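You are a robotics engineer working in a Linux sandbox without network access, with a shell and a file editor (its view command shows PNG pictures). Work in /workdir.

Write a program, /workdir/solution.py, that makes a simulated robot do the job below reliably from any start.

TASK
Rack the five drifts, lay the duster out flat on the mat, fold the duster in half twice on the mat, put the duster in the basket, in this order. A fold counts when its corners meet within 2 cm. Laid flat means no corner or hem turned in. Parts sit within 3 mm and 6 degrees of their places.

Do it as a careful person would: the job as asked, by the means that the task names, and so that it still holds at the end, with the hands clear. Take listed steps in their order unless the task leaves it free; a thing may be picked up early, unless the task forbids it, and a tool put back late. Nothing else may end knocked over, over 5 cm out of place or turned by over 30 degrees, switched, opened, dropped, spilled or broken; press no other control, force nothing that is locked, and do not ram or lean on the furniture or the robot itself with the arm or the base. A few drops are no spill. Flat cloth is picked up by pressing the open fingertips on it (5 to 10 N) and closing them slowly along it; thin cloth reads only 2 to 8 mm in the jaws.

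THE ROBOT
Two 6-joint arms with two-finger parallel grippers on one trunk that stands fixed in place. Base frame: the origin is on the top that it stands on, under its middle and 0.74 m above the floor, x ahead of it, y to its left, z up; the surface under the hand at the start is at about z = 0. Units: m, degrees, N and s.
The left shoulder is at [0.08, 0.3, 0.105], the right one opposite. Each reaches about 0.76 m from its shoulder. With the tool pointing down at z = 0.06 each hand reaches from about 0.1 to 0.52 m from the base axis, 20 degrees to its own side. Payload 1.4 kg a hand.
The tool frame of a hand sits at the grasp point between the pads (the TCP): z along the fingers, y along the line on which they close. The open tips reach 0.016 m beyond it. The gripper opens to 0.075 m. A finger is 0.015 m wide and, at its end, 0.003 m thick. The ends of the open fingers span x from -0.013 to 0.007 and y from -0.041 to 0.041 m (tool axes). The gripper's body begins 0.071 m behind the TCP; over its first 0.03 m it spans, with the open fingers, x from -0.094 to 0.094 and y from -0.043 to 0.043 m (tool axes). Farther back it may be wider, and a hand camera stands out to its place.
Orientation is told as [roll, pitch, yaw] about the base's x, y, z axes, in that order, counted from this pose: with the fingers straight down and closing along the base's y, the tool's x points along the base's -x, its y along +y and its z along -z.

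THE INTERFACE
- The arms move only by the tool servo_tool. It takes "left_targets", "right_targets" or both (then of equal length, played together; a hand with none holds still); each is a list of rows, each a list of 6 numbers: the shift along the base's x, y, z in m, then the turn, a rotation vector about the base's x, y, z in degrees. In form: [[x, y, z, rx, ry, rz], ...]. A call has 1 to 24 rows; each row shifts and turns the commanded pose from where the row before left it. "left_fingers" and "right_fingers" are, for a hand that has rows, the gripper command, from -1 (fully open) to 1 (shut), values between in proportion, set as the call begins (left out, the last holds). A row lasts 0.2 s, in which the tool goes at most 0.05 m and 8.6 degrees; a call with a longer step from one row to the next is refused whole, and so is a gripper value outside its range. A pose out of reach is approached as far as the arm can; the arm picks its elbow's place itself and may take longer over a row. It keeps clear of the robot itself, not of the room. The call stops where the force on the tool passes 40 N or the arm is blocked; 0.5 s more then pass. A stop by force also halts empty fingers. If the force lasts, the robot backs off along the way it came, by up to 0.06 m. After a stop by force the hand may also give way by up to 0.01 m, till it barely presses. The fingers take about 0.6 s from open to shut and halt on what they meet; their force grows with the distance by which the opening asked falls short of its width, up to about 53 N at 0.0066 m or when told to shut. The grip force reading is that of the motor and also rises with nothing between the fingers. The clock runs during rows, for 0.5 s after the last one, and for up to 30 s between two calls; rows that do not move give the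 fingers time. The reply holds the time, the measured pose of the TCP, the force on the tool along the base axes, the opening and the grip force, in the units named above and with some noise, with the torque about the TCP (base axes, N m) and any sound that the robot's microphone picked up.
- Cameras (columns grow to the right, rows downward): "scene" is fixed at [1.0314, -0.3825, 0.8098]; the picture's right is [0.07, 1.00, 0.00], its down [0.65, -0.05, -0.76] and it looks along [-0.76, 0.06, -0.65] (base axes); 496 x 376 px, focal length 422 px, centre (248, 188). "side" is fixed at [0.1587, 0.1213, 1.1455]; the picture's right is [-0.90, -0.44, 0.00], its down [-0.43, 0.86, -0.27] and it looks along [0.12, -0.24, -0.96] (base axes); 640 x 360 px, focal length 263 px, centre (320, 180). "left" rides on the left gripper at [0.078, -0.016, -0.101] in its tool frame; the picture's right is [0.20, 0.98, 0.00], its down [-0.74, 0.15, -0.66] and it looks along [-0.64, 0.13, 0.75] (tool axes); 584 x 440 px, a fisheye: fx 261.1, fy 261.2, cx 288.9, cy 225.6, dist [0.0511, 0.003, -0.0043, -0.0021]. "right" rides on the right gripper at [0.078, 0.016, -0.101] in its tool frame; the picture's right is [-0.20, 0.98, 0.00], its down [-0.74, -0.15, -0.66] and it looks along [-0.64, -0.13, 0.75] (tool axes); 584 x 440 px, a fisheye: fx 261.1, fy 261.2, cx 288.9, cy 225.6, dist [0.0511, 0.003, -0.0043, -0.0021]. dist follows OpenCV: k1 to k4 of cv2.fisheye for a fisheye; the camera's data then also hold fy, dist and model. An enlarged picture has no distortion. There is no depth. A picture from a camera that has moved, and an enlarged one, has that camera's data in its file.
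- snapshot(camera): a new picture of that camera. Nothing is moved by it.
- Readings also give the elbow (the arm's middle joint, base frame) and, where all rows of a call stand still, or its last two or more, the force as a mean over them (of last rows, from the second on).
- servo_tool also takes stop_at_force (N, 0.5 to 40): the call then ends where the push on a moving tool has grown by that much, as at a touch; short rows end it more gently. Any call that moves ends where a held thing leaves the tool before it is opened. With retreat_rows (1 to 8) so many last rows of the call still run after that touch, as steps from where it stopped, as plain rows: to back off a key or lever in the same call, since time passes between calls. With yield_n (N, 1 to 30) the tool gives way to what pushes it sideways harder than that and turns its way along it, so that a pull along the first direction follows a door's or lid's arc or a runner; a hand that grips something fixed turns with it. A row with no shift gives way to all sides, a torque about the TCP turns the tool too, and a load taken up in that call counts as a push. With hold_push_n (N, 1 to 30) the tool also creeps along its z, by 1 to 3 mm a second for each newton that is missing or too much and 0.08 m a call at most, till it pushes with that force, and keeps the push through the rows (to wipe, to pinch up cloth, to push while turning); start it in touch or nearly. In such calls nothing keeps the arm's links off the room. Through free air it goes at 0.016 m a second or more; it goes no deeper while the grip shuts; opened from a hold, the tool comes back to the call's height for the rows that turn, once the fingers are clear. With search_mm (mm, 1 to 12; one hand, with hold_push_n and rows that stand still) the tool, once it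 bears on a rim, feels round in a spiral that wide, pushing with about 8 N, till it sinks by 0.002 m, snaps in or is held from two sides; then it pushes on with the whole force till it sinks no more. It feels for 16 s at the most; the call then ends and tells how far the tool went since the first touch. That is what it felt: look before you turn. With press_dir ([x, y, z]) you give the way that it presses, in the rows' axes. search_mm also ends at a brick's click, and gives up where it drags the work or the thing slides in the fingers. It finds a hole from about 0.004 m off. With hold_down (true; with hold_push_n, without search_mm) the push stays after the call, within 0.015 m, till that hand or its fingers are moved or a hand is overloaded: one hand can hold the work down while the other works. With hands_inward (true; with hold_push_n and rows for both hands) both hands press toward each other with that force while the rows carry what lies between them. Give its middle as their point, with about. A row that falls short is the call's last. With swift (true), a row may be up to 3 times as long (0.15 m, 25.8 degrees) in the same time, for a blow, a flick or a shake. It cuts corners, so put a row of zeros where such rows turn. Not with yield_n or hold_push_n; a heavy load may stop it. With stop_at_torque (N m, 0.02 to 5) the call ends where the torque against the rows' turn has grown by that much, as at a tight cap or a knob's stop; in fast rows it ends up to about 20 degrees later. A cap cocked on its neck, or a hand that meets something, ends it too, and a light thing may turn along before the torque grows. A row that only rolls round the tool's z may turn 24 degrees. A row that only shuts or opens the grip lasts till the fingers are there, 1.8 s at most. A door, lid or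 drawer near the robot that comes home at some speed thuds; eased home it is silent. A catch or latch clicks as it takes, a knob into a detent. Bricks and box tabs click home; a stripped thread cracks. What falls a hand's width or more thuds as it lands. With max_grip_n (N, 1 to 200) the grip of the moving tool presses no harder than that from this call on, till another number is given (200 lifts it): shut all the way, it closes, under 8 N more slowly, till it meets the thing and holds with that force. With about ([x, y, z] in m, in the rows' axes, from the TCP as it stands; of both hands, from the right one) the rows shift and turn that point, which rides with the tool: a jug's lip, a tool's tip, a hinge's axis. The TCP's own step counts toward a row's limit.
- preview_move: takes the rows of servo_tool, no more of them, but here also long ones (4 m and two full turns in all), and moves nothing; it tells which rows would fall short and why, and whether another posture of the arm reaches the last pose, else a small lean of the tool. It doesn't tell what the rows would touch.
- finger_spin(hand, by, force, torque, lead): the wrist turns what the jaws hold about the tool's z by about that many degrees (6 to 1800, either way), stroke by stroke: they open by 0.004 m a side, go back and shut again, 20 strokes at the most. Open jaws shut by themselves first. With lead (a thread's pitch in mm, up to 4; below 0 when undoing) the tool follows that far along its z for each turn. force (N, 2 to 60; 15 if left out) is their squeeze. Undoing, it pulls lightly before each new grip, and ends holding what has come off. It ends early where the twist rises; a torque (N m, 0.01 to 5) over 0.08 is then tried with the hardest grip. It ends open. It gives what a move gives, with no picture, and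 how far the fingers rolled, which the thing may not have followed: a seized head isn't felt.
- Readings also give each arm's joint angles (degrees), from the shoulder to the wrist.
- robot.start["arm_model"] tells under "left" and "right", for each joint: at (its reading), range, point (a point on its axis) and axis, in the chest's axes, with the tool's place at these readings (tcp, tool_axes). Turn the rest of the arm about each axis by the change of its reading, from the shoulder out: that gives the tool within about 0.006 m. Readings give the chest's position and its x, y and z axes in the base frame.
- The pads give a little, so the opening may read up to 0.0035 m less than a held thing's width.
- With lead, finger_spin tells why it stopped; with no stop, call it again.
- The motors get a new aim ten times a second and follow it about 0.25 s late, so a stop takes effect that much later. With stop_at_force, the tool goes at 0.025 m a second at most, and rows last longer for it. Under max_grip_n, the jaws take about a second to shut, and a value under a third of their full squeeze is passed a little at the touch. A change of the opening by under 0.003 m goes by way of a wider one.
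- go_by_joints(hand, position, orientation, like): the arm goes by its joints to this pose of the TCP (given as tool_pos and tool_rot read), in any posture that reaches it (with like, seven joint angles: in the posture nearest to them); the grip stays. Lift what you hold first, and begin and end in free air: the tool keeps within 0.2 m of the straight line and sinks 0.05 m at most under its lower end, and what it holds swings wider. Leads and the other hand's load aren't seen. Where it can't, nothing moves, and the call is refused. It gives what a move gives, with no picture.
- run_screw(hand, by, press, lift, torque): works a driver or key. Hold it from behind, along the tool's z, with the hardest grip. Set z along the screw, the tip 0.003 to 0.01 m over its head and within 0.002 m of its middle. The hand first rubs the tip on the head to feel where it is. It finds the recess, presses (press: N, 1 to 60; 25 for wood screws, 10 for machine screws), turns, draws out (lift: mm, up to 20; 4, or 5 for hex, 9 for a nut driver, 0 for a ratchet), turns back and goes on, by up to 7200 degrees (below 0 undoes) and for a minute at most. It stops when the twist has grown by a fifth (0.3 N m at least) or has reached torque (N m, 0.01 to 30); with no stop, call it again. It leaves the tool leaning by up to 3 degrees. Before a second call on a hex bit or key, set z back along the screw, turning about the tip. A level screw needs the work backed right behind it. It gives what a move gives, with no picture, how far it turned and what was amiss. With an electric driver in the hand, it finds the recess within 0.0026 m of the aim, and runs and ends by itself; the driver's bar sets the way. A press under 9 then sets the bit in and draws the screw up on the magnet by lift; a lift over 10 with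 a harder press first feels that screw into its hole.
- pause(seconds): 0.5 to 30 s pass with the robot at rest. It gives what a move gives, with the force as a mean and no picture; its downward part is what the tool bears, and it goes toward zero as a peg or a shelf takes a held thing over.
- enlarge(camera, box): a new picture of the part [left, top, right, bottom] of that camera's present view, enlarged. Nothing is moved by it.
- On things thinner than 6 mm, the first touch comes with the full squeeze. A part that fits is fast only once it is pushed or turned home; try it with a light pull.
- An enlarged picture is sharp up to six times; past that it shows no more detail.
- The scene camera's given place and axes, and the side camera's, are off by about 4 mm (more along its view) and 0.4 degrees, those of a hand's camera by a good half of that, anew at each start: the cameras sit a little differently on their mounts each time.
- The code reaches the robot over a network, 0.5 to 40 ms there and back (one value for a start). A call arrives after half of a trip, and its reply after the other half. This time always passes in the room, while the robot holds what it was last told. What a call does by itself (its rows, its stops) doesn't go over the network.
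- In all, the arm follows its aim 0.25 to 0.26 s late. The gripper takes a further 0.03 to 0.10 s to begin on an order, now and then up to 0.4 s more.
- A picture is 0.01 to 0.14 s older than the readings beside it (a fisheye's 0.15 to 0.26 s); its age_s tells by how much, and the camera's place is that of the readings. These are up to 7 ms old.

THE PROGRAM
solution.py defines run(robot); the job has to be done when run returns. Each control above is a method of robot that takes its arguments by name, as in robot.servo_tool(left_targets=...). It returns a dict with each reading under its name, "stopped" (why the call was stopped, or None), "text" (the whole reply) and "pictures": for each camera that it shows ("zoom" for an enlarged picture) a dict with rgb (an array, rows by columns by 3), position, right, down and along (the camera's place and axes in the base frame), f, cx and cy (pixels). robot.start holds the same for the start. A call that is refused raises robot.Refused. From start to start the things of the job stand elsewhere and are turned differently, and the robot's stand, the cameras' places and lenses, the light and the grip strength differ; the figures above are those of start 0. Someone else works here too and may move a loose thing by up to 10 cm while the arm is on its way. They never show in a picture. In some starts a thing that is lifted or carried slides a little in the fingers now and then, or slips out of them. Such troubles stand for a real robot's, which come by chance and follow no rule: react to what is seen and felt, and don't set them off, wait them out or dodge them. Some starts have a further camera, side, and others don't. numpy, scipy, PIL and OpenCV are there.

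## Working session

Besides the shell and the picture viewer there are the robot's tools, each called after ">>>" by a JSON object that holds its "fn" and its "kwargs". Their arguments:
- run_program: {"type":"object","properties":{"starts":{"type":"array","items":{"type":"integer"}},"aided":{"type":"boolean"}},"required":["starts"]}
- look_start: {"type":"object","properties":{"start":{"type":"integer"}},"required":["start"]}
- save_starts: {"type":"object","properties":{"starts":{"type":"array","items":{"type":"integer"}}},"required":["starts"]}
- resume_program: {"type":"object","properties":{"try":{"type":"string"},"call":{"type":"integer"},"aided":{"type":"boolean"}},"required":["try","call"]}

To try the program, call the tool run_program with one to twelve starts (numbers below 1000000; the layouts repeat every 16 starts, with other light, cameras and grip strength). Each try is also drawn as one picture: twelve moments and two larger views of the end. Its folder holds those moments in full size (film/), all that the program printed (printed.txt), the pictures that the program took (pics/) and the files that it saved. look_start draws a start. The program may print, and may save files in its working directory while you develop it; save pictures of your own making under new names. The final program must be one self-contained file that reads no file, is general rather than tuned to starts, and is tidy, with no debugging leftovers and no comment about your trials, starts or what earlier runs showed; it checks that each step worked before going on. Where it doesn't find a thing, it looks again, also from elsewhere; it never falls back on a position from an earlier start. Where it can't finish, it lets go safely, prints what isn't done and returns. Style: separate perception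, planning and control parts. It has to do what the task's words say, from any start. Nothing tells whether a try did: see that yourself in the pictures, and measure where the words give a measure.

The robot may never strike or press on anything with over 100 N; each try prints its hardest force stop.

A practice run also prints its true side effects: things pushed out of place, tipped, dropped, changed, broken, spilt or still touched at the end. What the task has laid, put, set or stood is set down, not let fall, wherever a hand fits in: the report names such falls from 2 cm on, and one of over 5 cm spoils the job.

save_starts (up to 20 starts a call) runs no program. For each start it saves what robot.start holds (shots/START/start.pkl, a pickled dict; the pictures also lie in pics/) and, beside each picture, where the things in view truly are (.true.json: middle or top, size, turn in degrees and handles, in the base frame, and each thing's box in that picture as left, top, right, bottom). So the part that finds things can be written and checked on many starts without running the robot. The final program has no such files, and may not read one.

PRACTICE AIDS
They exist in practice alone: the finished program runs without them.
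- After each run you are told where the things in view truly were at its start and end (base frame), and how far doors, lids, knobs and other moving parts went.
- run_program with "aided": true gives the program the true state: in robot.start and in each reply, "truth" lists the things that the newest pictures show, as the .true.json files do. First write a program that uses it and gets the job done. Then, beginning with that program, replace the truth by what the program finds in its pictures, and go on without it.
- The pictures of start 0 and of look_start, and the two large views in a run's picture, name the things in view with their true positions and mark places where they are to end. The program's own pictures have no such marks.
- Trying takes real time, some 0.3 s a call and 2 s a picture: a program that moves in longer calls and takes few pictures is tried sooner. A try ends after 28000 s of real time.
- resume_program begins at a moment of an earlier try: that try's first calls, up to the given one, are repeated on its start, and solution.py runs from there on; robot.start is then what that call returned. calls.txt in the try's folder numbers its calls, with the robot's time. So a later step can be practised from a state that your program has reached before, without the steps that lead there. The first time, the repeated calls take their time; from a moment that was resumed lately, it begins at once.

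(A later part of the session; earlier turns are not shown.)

View /workdir/my/m.png

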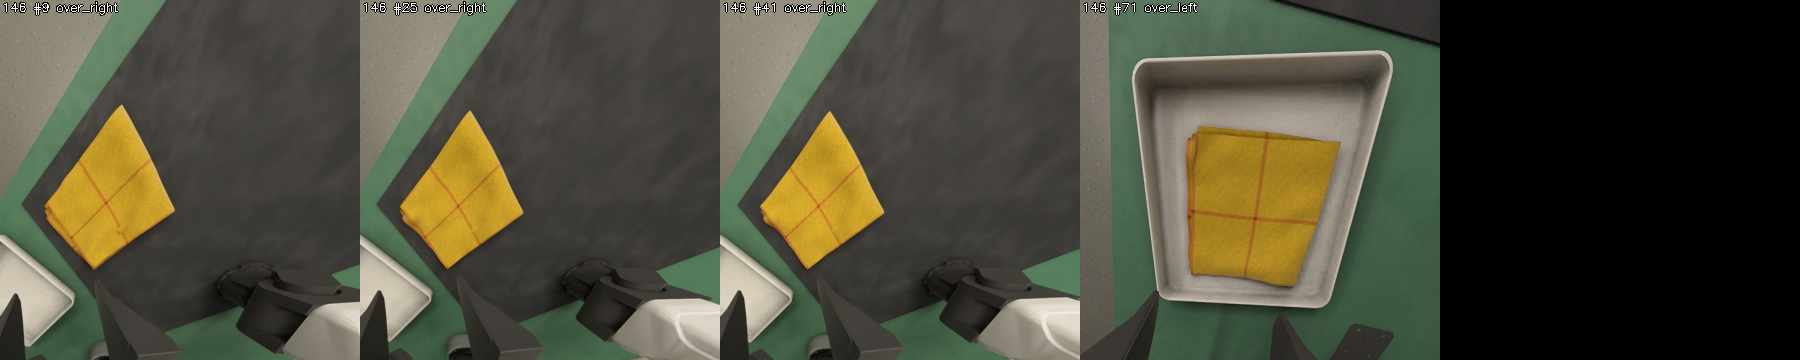

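```bash
cd /workdir && ls && ls exp src && wc -l src/*.py && cat mk var rl && cat exp/m1.py exp/m2.py exp/r0.py exp/g0.py exp/k0.py exp/w0.py
```

```text
__pycache__
dev.py
drags.py
exp
fake.py
folds
lint.py
mk
mont.py
my
pics
rl
runs
seq.py
shots
show
shown
solution.py
src
start0
strokes.py
sub.py
var
exp:
a0.py
a1.py
a2.py
a3.py
a4.py
a5.py
b0.py
b1.py
b2.py
b3.py
b4.py
c1.py
c2.py
d1.py
devlib.py
e1.py
e10.py
e11.py
e12.py
e2.py
e3.py
e4.py
e5.py
e6.py
e7.py
e8.py
e9.py
f1.py
f2.py
g0.py
g1.py
gg.py
h0.py
h1.py
h2.py
h3.py
h4.py
h5.py
h6.py
k0.py
k1.py
lib0.py
m0.py
m1.py
m2.py
n1.py
n2.py
n3.py
n4.py
p1.py
p2.py
q1.py
q2.py
r0.py
r1.py
s1.py
s2.py
s3.py
s4.py
s5.py
t1.py
t2.py
t3.py
t4.py
u1.py
u2.py
v0.py
v1.py
w0.py
w1.py
w2.py
w3.py
w4.py
w5.py
x1.py
x2.py
x3.py
x4.py
z1.py
z2.py
z3.py
z4.py

src:
10_geometry.py
20_views.py
30_mat.py
40_drifts.py
45_duster.py
60_paths.py
62_drift_plans.py
64_cloth_plans.py
70_control.py
80_racking.py
82_duster.py
90_run.py
   240 src/10_geometry.py
   154 src/20_views.py
   240 src/30_mat.py
   206 src/40_drifts.py
   260 src/45_duster.py
   136 src/60_paths.py
   105 src/62_drift_plans.py
   326 src/64_cloth_plans.py
   195 src/70_control.py
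   162 src/80_racking.py
   335 src/82_duster.py
    21 src/90_run.py
  2380 total
#!/bin/bash
# ./mk eN  -> dev build ; ./mk -> final build
cd /workdir
if [ -z "$1" ]; then cat src/*.py > solution.py; else cat src/*.py exp/devlib.py $(for a in "$@"; do echo exp/$a.py; done) > solution.py; fi
python3 lint.py
#!/bin/bash
# ./var file "k=v,..."  : sets VAR in exp/file and builds
cd /workdir; sed -i "s/^VAR=dict(.*/VAR=dict($2)/" exp/$1.py; ./mk r0 g0 k0 w0 $3 $1
#!/bin/bash
# ./rl [cols w] : REL log and film of the last run
cd /workdir; r=$(ls -d runs/*_start* | tail -1); date +%T
grep -E "REL|SAY|OVER|Trace|Error|STOP|SCOOPED|press" $r/log.txt | sed -E 's/^\[[0-9]+s //; s/REL //; s/ AC-BD \S+//; s/(SCOOPED [0-9.]+).*/\1/' | cut -c1-170
python3 -c "
from dev import *
film('${r:5}',${1:-4},${2:-400})"
def main(robot): real_run(robot)
@before(Dusting,'survey')
def _(s,*a):
    if SPY.t>750 and PHASE[0]=='state': raise GiveUp('time')
def main(robot): real_run(robot)
@before(Dusting,'survey')
def _(s,*a):
    if SPY.t>1050 and PHASE[0]=='state': raise GiveUp('time')
@after(Dusting,'stow')
def _(s,*a): raise Mishap('again')
def true_drift(i,rack):
    t=SPY.truth.get(DRIFT_NAMES[i]+' bearing drift')
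    if t and 'mat' in SPY.truth: return at_height(rack.frame.to_base(np.array(t['centre'][:2])-SPY.truth['mat']['top'][:2]+[0.005,0.335]),t['centre'][2]),t['tilt']
    return np.full(3,np.nan),None
mm=lambda v:(1000*np.asarray(v)).round(1).tolist()
def after(cls,name):
    old=getattr(cls,name)
    def deco(f):
        def g(s,*a,**k):
            r=old(s,*a,**k); f(s,r,*a,**k); return r
        setattr(cls,name,g)
    return deco
_print=print
def print(*a,**k):
    if 'file' in k or str(a[0]).startswith(('real','CRASH','Not','Done')): _print(*a,**k)
    if 'file' not in k: log('SAY',*a)
@after(Racking,'survey')
def _(s,r): log('SURVEY',s.rack.filled*1,[(i,round(1000*float(np.nan_to_num(length(d.centre-true_drift(i,s.rack)[0])))),round(float(np.degrees(np.arccos(d.axis[2]))))) for i,d in s.drifts.items() if not s.rack.filled[i]])
@after(Racking,'between_fingers')
def _(s,r,d,doubt):
    P=s.rig.pose(RIGHT); t,tl=true_drift(d.index,s.rack); b=(r or d.in_tool(P)).in_base(P)
    log('  FING',d.index,'NONE' if r is None else '','chg',mm(b.foot-d.foot),'err',mm(b.centre-t),'tilt',tl,round(float(np.degrees(np.arccos(min(1,b.axis[2])))),1),'slant',round(slant(b.in_tool(P))),'head',mm(b.in_tool(P).head))
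@after(Rig,'line')
def _(s,r,*a,**k):
    R=globals().get('RK')
    if R and R.held and k.get('speed')==CREEP: log('  DOWN',mm(R.held.in_base(s.pose(RIGHT)).foot-at_height(R.rack.socket(R.held.index),0)),SPY.last['right_wrist_force'])
@after(Racking,'__init__')
def _(s,r,*a): globals()['RK']=s
def setup(robot):
    rig=Rig(robot)
    mat=find_slab(Mat,rig.look_closer('scene',np.array([0.22,-0.25,0]),0.35),Chart.around(np.array([0.22,-0.25]),0.35,0.005)) or Mat(Frame(np.array(SPY.truth['mat']['top'][:2]),0.0)); rig.tie_to(mat)
    rack=Rack(Frame(mat.frame.centre+[-0.005,-0.335],0.0))
    return Dusting(rig,mat,rack)
def racked(robot):
    rig=Rig(robot); rack=search_for(rig,Rack,np.array([0.24,-0.6]),0.24,(-88,-40,-65))
    try:
        if not globals().get('SKIP'): Racking(rig,rack).run()
    except GiveUp as e: print('Not racked',e)
    log('RACKED')
    return Dusting(rig,search_for(rig,Mat,np.array([0.22,-0.25]),0.35,(-47,0,30)),rack)
def corner_tips(o):
    """near-right, far-right, far-left, near-left"""
    return [max(o.tips,key=lambda t:t.point@d) for d in ([-1,-1],[1,-1],[1,1],[-1,1])]
def peek(D,tag='peek'): keep(tag,[D.rig.look_closer('scene',at_height(D.mat.frame.centre+[0.08,0],0.05),0.27)],mat=D.mat.frame.__dict__); cloth_truth(tag)
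@after(Rig,"hold")
def _(s,r,hands,*a,**k):
    if 'hold_push_n' in k and k.get('opening') is None: log('  press',{h:(mm(s.pose(h).at(TIP)),SPY.last[h+'_wrist_force'][2],tilt(s,h)) for h in hands})
def tilt(rig,h): return round(float(np.degrees(rig.pose(h).axes[2,1])),1)
def ex(s): return dict(mat=s.mat.frame.__dict__,rack=s.rack.frame.__dict__)
def spread():
    t=SPY.truth.get('duster')
    if not t: return ''
    c=np.array(t['own_corners']); return ' '.join(f'{i}{j}:{1000*length(c[i]-c[j]):.0f}' for i,j in itertools.combinations(range(4),2) if length(c[i]-c[j])<0.1)+f' open {t["lies_open"]}'
PHASE=['state']
def before(cls,name):
    old=getattr(cls,name)
    def deco(f):
        def g(s,*a,**k):
            f(s,*a,**k); return old(s,*a,**k)
        setattr(cls,name,g)
    return deco
for _n in ('flatten','fold','fold_again','stow'):
    @before(Dusting,_n)
    def _(s,*a,_n=_n): PHASE[0]='state' if _n=='flatten' else _n; log('PHASE',_n,spread())
@after(Dusting,'stow')
def _(s,r,*a): log('PHASE done',spread())
@after(Dusting,'glance')
def _(s,r,*a):
    cloth_truth('STATE'); keep(PHASE[0],s.views,**ex(s))
    if r: log('  area',round(r.area,2),mm(r.sides()),spread(),*([[(mm(t.point),round(float(t.cover),2)) for t in r.tips]] if PHASE[0]=='state' else []))
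KIND=[None]
def noted(f):
    def g(*a):
        move=f(*a)
        if move: KIND[0]=move.kind; log('MOVED',move.kind,True,{h:(mm(g.spot),round(g.yaw),round(float(np.degrees(np.arccos(min(1,-g.pose.axes[2,2]))))),round(float(g.opening),3),round(g.cost)) for h,g in move.grips.items()})
        return move
    return g
laying=noted(laying); drawing_out=noted(drawing_out)
@after(Dusting,'stroke')
def _(s,r,starts,ends,*a): log('STROKED',{h:(mm(starts[h]),mm(ends[h]-starts[h]),mm(s.rig.pose(h).at(TIP)[:2]-ends[h])) for h in ends})
@after(Dusting,'shut_on_cloth')
def _(s,r,hands,*a): log('  shut',{h:(s.rig.opening(h),SPY.last[h+'_grasp_force']) for h in hands})
@before(Dusting,'shut_on_cloth')
def _(s,hands,*a):
    log('  down',{h:(mm(s.rig.pose(h).at(TIP)),tilt(s.rig,h)) for h in hands})
_lo=line_offset
def line_offset(v,p,w):
    r=_lo(v,p,w); log('  SAY line',mm(p.at(TIP)),'x offset',mm(r*p.axes[0,1])); keep('tip',[v],pose=(p.position,p.axes)); return r
@after(Rig,'move')
def _(s,r,*a,**k):
    if STROKING[0] and k.get('free') is False: log('  drag',r,{h:(mm(s.pose(h).at(TIP)),SPY.last[h+'_wrist_force'],s.arms[h].angles.round().tolist(),s.arms[h].lead.round().tolist()) for h in a[0]})
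STROKING=[0]
before(Dusting,'stroke')(lambda *a:STROKING.insert(0,1)); after(Dusting,'stroke')(lambda *a:STROKING.insert(0,0))
_oc=open_corners
def open_corners(o):
    r=_oc(o); t=SPY.truth.get('duster')
    if r and t:
        c=np.array(t['own_corners'])
        for k,(corner,shift) in enumerate(r):
            p=c[np.argsort(length(c[:,:2]-corner.point))[:2]]; p=p[p[:,2].argsort()]
            log('  OPEN',k,mm(shift),'true',mm(p[0]-p[1]),'upper err',mm(corner.point-p[1,:2]))
    return r
def layers(ref=None):
    t=SPY.truth.get('duster')
    if not t: return ''
    c=np.array(t['own_corners']); c=c[c[:,2].argsort()]; ref=c[:,:2].mean(axis=0) if ref is None else ref
    return f'{(1000*(c-at_height(ref,0.0))).round().astype(int).tolist()} max {round(1000*max(length(a-b) for a in c for b in c))} xy {round(1000*max(length((a-b)[:2]) for a in c for b in c))}'
_ov=overshoot
def overshoot(o,corner):
    r=_ov(o,corner); relc(f'laid {(1000*r).round()}',corner.yaw); return r
def relc(tag,yaw):
    if not IDS or 'duster' not in SPY.truth: return log('REL',tag)
    c=np.array(SPY.truth['duster']['own_corners']); K={k:c[i] for k,i in IDS.items()}; f=lambda v:str((1000*np.append(Frame(np.zeros(2),yaw).to_local(v[:2]),v[2])).round().astype(int).tolist()).replace(' ','')
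    log('REL',tag,'B',f(K['B']-K['A']),'C',f(K['C']-K['A']),'D',f(K['D']-K['A']),'D-C',f(K['D']-K['C']),'max',round(1000*max(length(a-b) for a in c for b in c)))
@after(Dusting,'inspect')
def _(s,r,hand,frame):
    keep('over_'+hand,s.views[::-1],yaw=frame.yaw,ids=dict(IDS),**ex(s)); relc(f"{'mat' if hand==RIGHT else 'basket'} m {(1000*r.margins).round()} s {(1000*r.outline.sides()).round()}",r.frame.yaw)
@after(Dusting,'scoop')
def _(s,r,pack): s.rig.look('scene'); relc(f'scooped {s.rig.opening(RIGHT)}',pack.frame.yaw)
@before(Dusting,'ease')
def _(s,*a): rel('half')
@after(Dusting,'ease')
def _(s,r,h,spot,shift): s.rig.look('scene'); rel(f'eased {round(1000*length(shift))}')
IDS={}
def rel(tag=''):
    if 'duster' not in SPY.truth: return
    c=np.array(SPY.truth['duster']['own_corners'])
    if tag=='flat': IDS.update({k:int(np.argmax(c[:,:2]@d)) for k,d in zip('ABCD',([-1,1],[1,1],[1,-1],[-1,-1]))})
    if not IDS: return
    A,B,C,D=(1000*c[IDS[k]] for k in 'ABCD'); f=lambda v:str(np.array(v).round().astype(int).tolist()).replace(' ','')
    log('REL',tag,''.join(str(IDS[k]) for k in 'ABCD'),'A',f(A),'B-A',f(B-A),'D-C',f(D-C),'D-A',f(D-A),'z',f([A[2],B[2],C[2],D[2]]),'AC-BD',round(length(A-C)-length(B-D)),'max',round(1000*max(length(a-b) for a in c for b in c)))
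before(Dusting,'fold')(lambda *a:rel('flat'))
def zoom(D,tag='z',r=0.2,cams=('scene',),p=None):
    p=at_height(flat_place(D.mat)+[0.06,0],0.04) if p is None else p
    for c in cams: keep(tag,[D.rig.look_closer(c,p,r)])
    cloth_truth(tag); log(spread())
```

```bash
cd /workdir && cat src/82_duster.py src/90_run.py
```

```text
# ======================================================================================
# The job: the duster
# ======================================================================================

PINCH_PUSH = {"hold_push_n": 8, "press_dir": [0, 0, -1]}
PAT_PUSH = {"hold_push_n": 6, "press_dir": [0, 0, -1]}
STROKE_STOOP = {RIGHT: 1.0, LEFT: 2.4}
WRIST_WINDUP = 0.013
FOUR_LAYERS = 0.0025
CARRY = 0.14
TUCK_HEIGHT = 0.017
MOST_ATTEMPTS, MOST_MOVES = 10, 60


class Dusting:
    """Lays the duster flat on the mat, folds it twice and puts it in the basket."""

    def __init__(self, rig, mat, rack):
        self.rig, self.mat, self.rack = rig, mat, rack
        self.random = np.random.default_rng(0)
        self.views, self.basket = [], None
        self.holding, self.history = set(), ["start"]

    def run(self):
        for _ in range(MOST_ATTEMPTS):
            try:
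                self.stow(self.take_up(self.fold_again(self.fold(self.flatten()))))
                return
            except Mishap as mishap:
                self.recover_from(mishap)
        raise GiveUp("the duster would not stay folded")

    def recover_from(self, mishap):
        print(f"The duster: {mishap}.")
        self.free_hands()

    # ---------------------------------------------------------------- looking

    def glance(self, level=CLOTH_LEVEL, reach=0.25):
        """The duster's outline as the cameras show it from where they are, or None."""
        middle = at_height(self.mat.frame.centre + [0.04, reach - 0.25], 0.0)
        self.views = [self.rig.look_closer(camera, middle, reach) for camera in self.rig.fixed]
        self.views += [self.rig.look(hand) for hand in HANDS if self.rig.pose(hand).at(TIP)[2] > 0.06]
        return find_duster(self.views, self.mat, self.rack, level)

    def outline(self, level=CLOTH_LEVEL):
        return need(self.glance(level), "it was lost from sight")

    def survey(self, level=CLOTH_LEVEL):
        """Finds the basket and the duster's outline, with both hands out of the way."""
        rig = self.rig
        for left, right, reach in ((lookout(LEFT, self.mat), lookout(RIGHT, self.mat), 0.25),
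                                   (overlooking(LEFT, 20), overlooking(RIGHT, 35), 0.42),
                                   (lookout(LEFT, self.mat), overlooking(RIGHT, -30), 0.42)):
            rig.withdraw({LEFT: left, RIGHT: right})
            outline = self.glance(level, reach)
            self.basket = find_basket(self.views + list(map(rig.look, rig.fixed)), self.mat)
            if self.basket and outline and outline.tips and (reach > 0.25 or self.mat.beyond(outline.middle) < 0):
                return outline
        raise GiveUp("the duster was not found" if self.basket else "the basket was not found")

    def inspect(self, hand, frame):
        """The pack that lies about at this frame, as the hand's camera shows it from above."""
        rig, aside = self.rig, overlooking(LEFT, 45) if hand == RIGHT else lookout(RIGHT, self.mat)
        rig.withdraw({hand: inspecting(hand, frame.centre, aside), OTHER[hand]: aside})
        self.views = [rig.look_closer(camera, at_height(frame.centre, 0.0), 0.14) for camera in (*rig.fixed, hand)]
        return need(find_pack(find_duster(self.views[-1:], self.mat, self.rack, FOLDED_LEVEL), frame.yaw), "it does not lie folded")

    def check_unmoved(self, outline):
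        view = self.rig.look_closer(next(iter(self.rig.fixed)), at_height(outline.middle, 0.0), 0.28)
        need(not has_moved(self.views[0], view, self.mat), "it is not where it was")

    # ---------------------------------------------------------------- handling

    def holds(self, hand):
        return 0.0004 < self.rig.opening(hand) < 0.02

    def hover_over(self, poses, opening):
        need(self.rig.travel({hand: within_reach(hand, pose.moved(0.045 * UP)) for hand, pose in poses.items()}, opening), "the way was blocked")
        for hand in poses:
            self.rig.look(hand)

    def touch_down(self, poses, opening=None):
        self.rig.line(shifted(poses, 0.015 * UP), opening=opening)
        self.rig.settle(shifted(poses, 0.013 * UP), within=0.003, tries=2)
        need(self.rig.line(shifted(poses, -0.004 * UP), speed=CREEP, free=False), "the hand did not get down to it")

    def shut_on_cloth(self, hands):
        """Presses the open fingertips down and shuts them along the cloth."""
        self.rig.hold(hands, rows=5, **PINCH_PUSH)
        self.rig.hold(hands, rows=6, opening=0.0, **PINCH_PUSH)
        self.holding.update(hands)
        self.lift(hands, 0.025, opening=0.0)

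    def lift(self, hands, height, opening=None):
        goals = {hand: self.rig.pose(hand).moved(height * UP) for hand in hands}
        self.rig.line(goals, opening=opening)
        self.rig.settle(goals, within=0.012, tries=2)

    def centre_on_line(self, poses):
        """Sets the open fingertips down anew until a line of the check runs midway between them."""
        rig = self.rig
        for _ in range(4):
            offsets = {hand: line_offset(rig.look_closer(hand, rig.pose(hand).at(TIP), 0.05), rig.pose(hand), rig.opening(hand))
                       for hand in poses}
            poses = {hand: pose.moved(offsets[hand] * pose.axes[:, 1]) for hand, pose in poses.items() if abs(offsets[hand]) > 0.002}
            if not poses:
                return
            self.touch_down(poses)

    def pinch(self, grips, outline, on_line=False):
        """Takes hold of the cloth; a hand that misses tries once more, a little farther in."""
        self.hover_over({hand: grip.pose for hand, grip in grips.items()}, JAW_SPAN)
        self.check_unmoved(outline)
        for deeper in (0.0, 0.007):
            poses = {hand: grip.pose.moved(at_height(deeper * grip.tip.inward, 0.0)) for hand, grip in grips.items()}
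            self.touch_down(poses, {hand: grips[hand].opening + deeper for hand in poses})
            if on_line:
                self.centre_on_line(poses)
            self.shut_on_cloth(poses)
            grips = {hand: grip for hand, grip in grips.items() if not self.holds(hand)}
            if not grips:
                return
        raise Mishap("the fingers missed it")

    def carry(self, *stretches):
        for stations in stretches:
            need(self.rig.line(*stations, speed=CARRY, opening=0.0), "the move was cut short")
            need(all(map(self.holds, self.holding)), "it slipped out of the fingers")

    def release(self, hands, opening=0.05):
        """Opens the fingers just above the cloth and draws them back."""
        rig = self.rig
        poses = {hand: rig.pose(hand) for hand in hands}
        rig.hold(poses, rows=2, opening={hand: min(opening, 0.016 / (abs(pose.axes[2, 1]) + 1e-3)) for hand, pose in poses.items()})
        back = {hand: pose.moved(0.01 * UP - 0.025 * pose.axes[:, 2]) for hand, pose in poses.items()}
        rig.line(back, shifted(back, 0.03 * UP), speed=2 * CREEP)
        self.holding -= set(poses)

    def free_hands(self):
        """Lowers whatever the hands still hold onto the mat and opens them."""
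        rig = self.rig
        self.holding = set(filter(self.holds, self.holding))
        tips = {hand: rig.pose(hand).at(TIP) for hand in self.holding}
        if not tips:
            return
        middle = np.mean(list(tips.values()), axis=0)
        if middle[2] > 0.07 or middle[0] > self.mat.table_rim - 0.05:
            for hand in set(HANDS) - self.holding:
                rig.travel({hand: lookout(hand, self.mat)}, opening=JAW_SPAN)
            above = shifted({hand: rig.pose(hand) for hand in tips}, max(0.12 - middle[2], 0.0) * UP)
            rig.line(above, shifted(above, at_height(flat_place(self.mat) + [-0.01, 0.05] - middle[:2], 0.15 * (middle[2] < 0.12))))
        for z, speed in ((0.05, SLOW), (0.025, CREEP)):
            rig.line({hand: set_lower(hand, rig.pose(hand), z) for hand in tips}, speed=speed)
        self.release(tips)

    def touch(self, spots):
        poses = pressing({hand: at_height(spot, CLOTH_LEVEL) for hand, spot in spots.items()}, self.rig.poses())
        self.hover_over(poses, 0.01)
        self.touch_down(poses)

    def pat(self, hand, spot):
        """Flattens what a pinch has raised."""
        self.touch({hand: spot})
        self.rig.hold([hand], rows=6, **PAT_PUSH)
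        self.lift([hand], 0.05)

    def bear_down(self, paths):
        """Leads the hands along their paths, a little below the height at which their fingertips have come to rest."""
        levels = {hand: self.rig.pose(hand).at(TIP)[2] for hand in paths}
        paths = {hand: [stooping(hand, pose.moved((levels[hand] - pose.at(TIP)[2]) * UP), STROKE_STOOP[hand]) for pose in path]
                 for hand, path in paths.items()}
        need(self.rig.move(paths, 2 * CREEP, free=False, onward=True), "the stroke was cut short")
        return {hand: path[-1] for hand, path in paths.items()}

    def stroke(self, starts, ends):
        """Presses shut fingertips on the cloth and draws it along the mat, each hand from its start to its end.

        The soft wrists lag behind; they catch up as the fingers are slowly taken off.
        """
        rig = self.rig
        self.touch(starts)
        goals = pressing({hand: rig.pose(hand).at(TIP) + at_height(ends[hand] - starts[hand], 0.0) for hand in starts}, rig.poses())
        paths = steered({hand: [rig.pose(hand)] * 2 + straight(hand, rig.pose(hand), goal, count=9) for hand, goal in goals.items()}, rig.poses())
        for first, last in ((0, 1), (1, 4), (4, 7), (7, 10)):
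            told = self.bear_down({hand: path[first:last + 1] for hand, path in paths.items()})
        rig.move({hand: [pose, stooping(hand, pose.moved(0.005 * UP), -2 * STROKE_STOOP[hand])] for hand, pose in told.items()},
                 CREEP / 5, free=False, onward=True)
        self.lift(starts, 0.05)

    def ease(self, hand, spot, shift):
        """Presses shut fingertips on the top layer and draws it a short way, step by step until the soft wrist has followed."""
        rig = self.rig
        self.touch({hand: spot})
        rig.hold([hand], rows=5, **PAT_PUSH)
        goal = rig.pose(hand).at(TIP)[:2] + shift
        for _ in range(8):
            left = goal - rig.pose(hand).at(TIP)[:2]
            if left @ unit(shift) < 0.003:
                break
            rig.hold([hand], rows=2, shift=min(length(left), 0.012) * unit(left), **PAT_PUSH)
        self.lift([hand], 0.05)

    def nudge(self, hand, pack):
        """Draws the pack's top layer towards the side at which lower ones stick out, by shutting the jaws part of the way."""
        pose = nudging(hand, pack)
        self.hover_over({hand: pose}, JAW_SPAN)
        self.check_unmoved(pack.outline)
        self.touch_down({hand: pose}, NUDGE_OPENING)
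        self.rig.hold([hand], rows=5, **PAT_PUSH)
        for share in (0.5, 1.0):
            self.rig.hold([hand], rows=2, opening=NUDGE_OPENING - share * min(2 * pack.margins[1] - 0.008, 0.026), **PAT_PUSH)
        self.lift([hand], 0.05)

    def scoop(self, pack):
        """Takes all the layers at the first crease: one finger stays put and pins them, the other turns them up against it."""
        rig, pose = self.rig, scooping(pack)
        inward = -unit(pose.axes[:2, 1])
        self.hover_over({RIGHT: pose}, JAW_SPAN)
        self.check_unmoved(pack.outline)
        self.touch_down({RIGHT: pose}, SCOOP_OPENING)
        pin = pose.at(TIP)[:2] @ inward + SCOOP_OPENING / 2
        rig.hold([RIGHT], rows=5, **PINCH_PUSH)
        rig.hold([RIGHT], rows=2, shift=WRIST_WINDUP * inward, **PINCH_PUSH)
        for opening in np.linspace(SCOOP_OPENING, 0.029, 5)[1:]:
            lag = pin - opening / 2 - rig.pose(RIGHT).at(TIP)[:2] @ inward
            rig.hold([RIGHT], opening=opening, shift=np.clip(lag, 0.003, 0.012) * inward, **PINCH_PUSH)
        self.shut_on_cloth([RIGHT])
        need(self.holds(RIGHT) and rig.opening(RIGHT) > FOUR_LAYERS, "the fingers missed some of its layers")

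    # ---------------------------------------------------------------- the steps

    def let_hang(self):
        """Lets the held hem fall open over the table's rim, provided that enough lies on the table to bear it."""
        self.release([RIGHT])
        self.rig.travel({RIGHT: lookout(RIGHT, self.mat)}, opening=JAW_SPAN)
        outline = self.glance()
        need(outline and outline.area * np.mean(outline.cells[:, 0] < self.mat.table_rim - 0.12) > 0.11, "too little of it lies on the table")
        self.release([LEFT])

    def flatten(self):
        """Moves the duster until it lies flat on the mat. Returns its outline."""
        history, passed_over = self.history, np.full(2, np.inf)
        for _ in range(MOST_MOVES):
            outline = self.survey()
            try:
                if needs_drawing_back(outline, history, self.mat):
                    history.append("back")
                    self.stroke(*drawing_back(outline, self.mat))
                    continue
                if is_spread(outline) and lies_right_way(outline) and self.mat.beyond(outline.rim).max() <= MOST_OVERHANG:
                    return outline
                tip = tip_to_unfold(outline, history, self.mat) or tip_to_draw(outline, passed_over, self.mat, self.basket, self.random)
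                move = next_laying(outline, history, self.mat) or drawing_out(tip, self.mat)
                history.append(move.kind)
                passed_over = move.grips[min(move.grips)].spot
                self.pinch(move.grips, outline)
                self.carry(*move.stretches)
                passed_over = self.rig.pose(min(move.grips)).at(TIP)[:2]
                if passed_over[0] > self.mat.table_rim:
                    self.let_hang()
                else:
                    self.release(move.grips)
            except Mishap as mishap:
                self.recover_from(mishap)
        raise GiveUp("the duster would not lie flat")

    def fold(self, flat):
        """Folds the flat duster in half; the right hand keeps its hold on the crease. Returns the left open corner."""
        move = need(first_fold(flat, self.mat), "its middle was not found")
        self.history.append(move.kind)
        self.pinch(move.grips, flat, on_line=True)
        self.carry(*move.stretches)
        self.release([LEFT])
        self.rig.withdraw({LEFT: lookout(LEFT, self.mat)})
        outline = self.outline()
        ends = open_corners(outline)
        need(ends and all(length(shift) < 0.012 for _, shift in ends), "the first fold is not true")
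        need(outline.height_at(45) < TUCK_HEIGHT, "a corner is tucked in")
        upper, shift = ends[1]
        corner = Frame(upper.point + shift / 2, bearing(-upper.inward) - 45)
        self.ease(LEFT, *easing(corner, shift))
        self.rig.withdraw({LEFT: lookout(LEFT, self.mat)})
        return Frame(corner.to_base(LANDING_AIM), corner.yaw)

    def fold_again(self, corner):
        """Turns the right half over onto the left one, and lays it down anew until their corners meet. Returns where the pack lies."""
        self.history.append("second fold")
        correction = np.zeros(2)
        for rise in (TURNING_OVER, TURNING_BACK, TURNING_BACK):
            for stations in second_fold(rise, corner, correction):
                self.carry(stations)
                self.rig.look(RIGHT)
                self.rig.settle(stations[-1], within=0.004, tries=1)
            miss = overshoot(self.outline(FOLDED_LEVEL), corner)
            if length(miss) < 0.009:
                break
            correction -= np.clip(0.55 * miss, -0.012, 0.012)
        self.release([RIGHT], 0.02)
        self.pat(RIGHT, corner.to_base([-0.02, -0.018]))
        return Frame(corner.to_base([-CHECK, -CHECK]), corner.yaw)

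    def square_up(self, hand, frame):
        """Evens out the layers of the pack that lies about at this frame, and makes sure that it is true. Returns it."""
        pack = self.inspect(hand, frame)
        for _ in range(2):
            if pack.margins[1] > 0.01 and pack.is_true(0.035):
                self.nudge(hand, pack)
                pack = self.inspect(hand, pack.frame)
        need(pack.is_true(0.014), "its corners do not meet")
        return pack

    def take_up(self, frame):
        """Takes hold of the pack that lies about at this frame, once it is true. Returns it as it lay."""
        for _ in range(3):
            pack = self.square_up(RIGHT, frame)
            try:
                self.scoop(pack)
                return pack
            except Mishap as mishap:
                self.recover_from(mishap)
                frame = Frame(self.survey(FOLDED_LEVEL).middle, frame.yaw)
        raise Mishap("it could not be picked up folded")

    def stow(self, pack):
        """Tows the pack into the basket and makes sure that it is still true."""
        rig, grip = self.rig, self.rig.pose(RIGHT)
        basket = need(find_basket(list(map(rig.look, (*rig.fixed, LEFT))), self.mat), "the basket was lost from sight")
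        self.carry(stowing(grip, pack.top.corner.point, basket))
        turned = bearing(rig.pose(RIGHT).axes[:, 1]) - bearing(grip.axes[:, 1])
        self.release([RIGHT], 0.025)
        pack = self.square_up(LEFT, Frame(basket.frame.centre, pack.frame.yaw + turned))
        need(basket.beyond(pack.outline.rim).max() < 0.005, "it does not lie in the basket")


# ======================================================================================
# The job as a whole
# ======================================================================================


def run(robot):
    rig, steps, undone = Rig(robot), [], ["racking the drifts", "folding the duster and putting it in the basket"]
    try:
        rack = search_for(rig, Rack, FOOT[RIGHT] + [0.18, -0.3], 0.24, (-88, -40, -65))
        steps.append(Racking(rig, rack))
        steps[-1].run()
        undone.pop(0)
        steps.append(Dusting(rig, search_for(rig, Mat, FOOT[RIGHT] + [0.16, 0.05], 0.35, (-47, 0, 30)), rack))
        steps[-1].run()
        print("Done: the drifts are racked and the folded duster lies in the basket.")
    except (GiveUp, Mishap, robot.Refused) as trouble:
        print(f"Not done: {' and '.join(undone)} ({trouble}).")
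        for step in steps[-1:]:
            step.free_hands()
```

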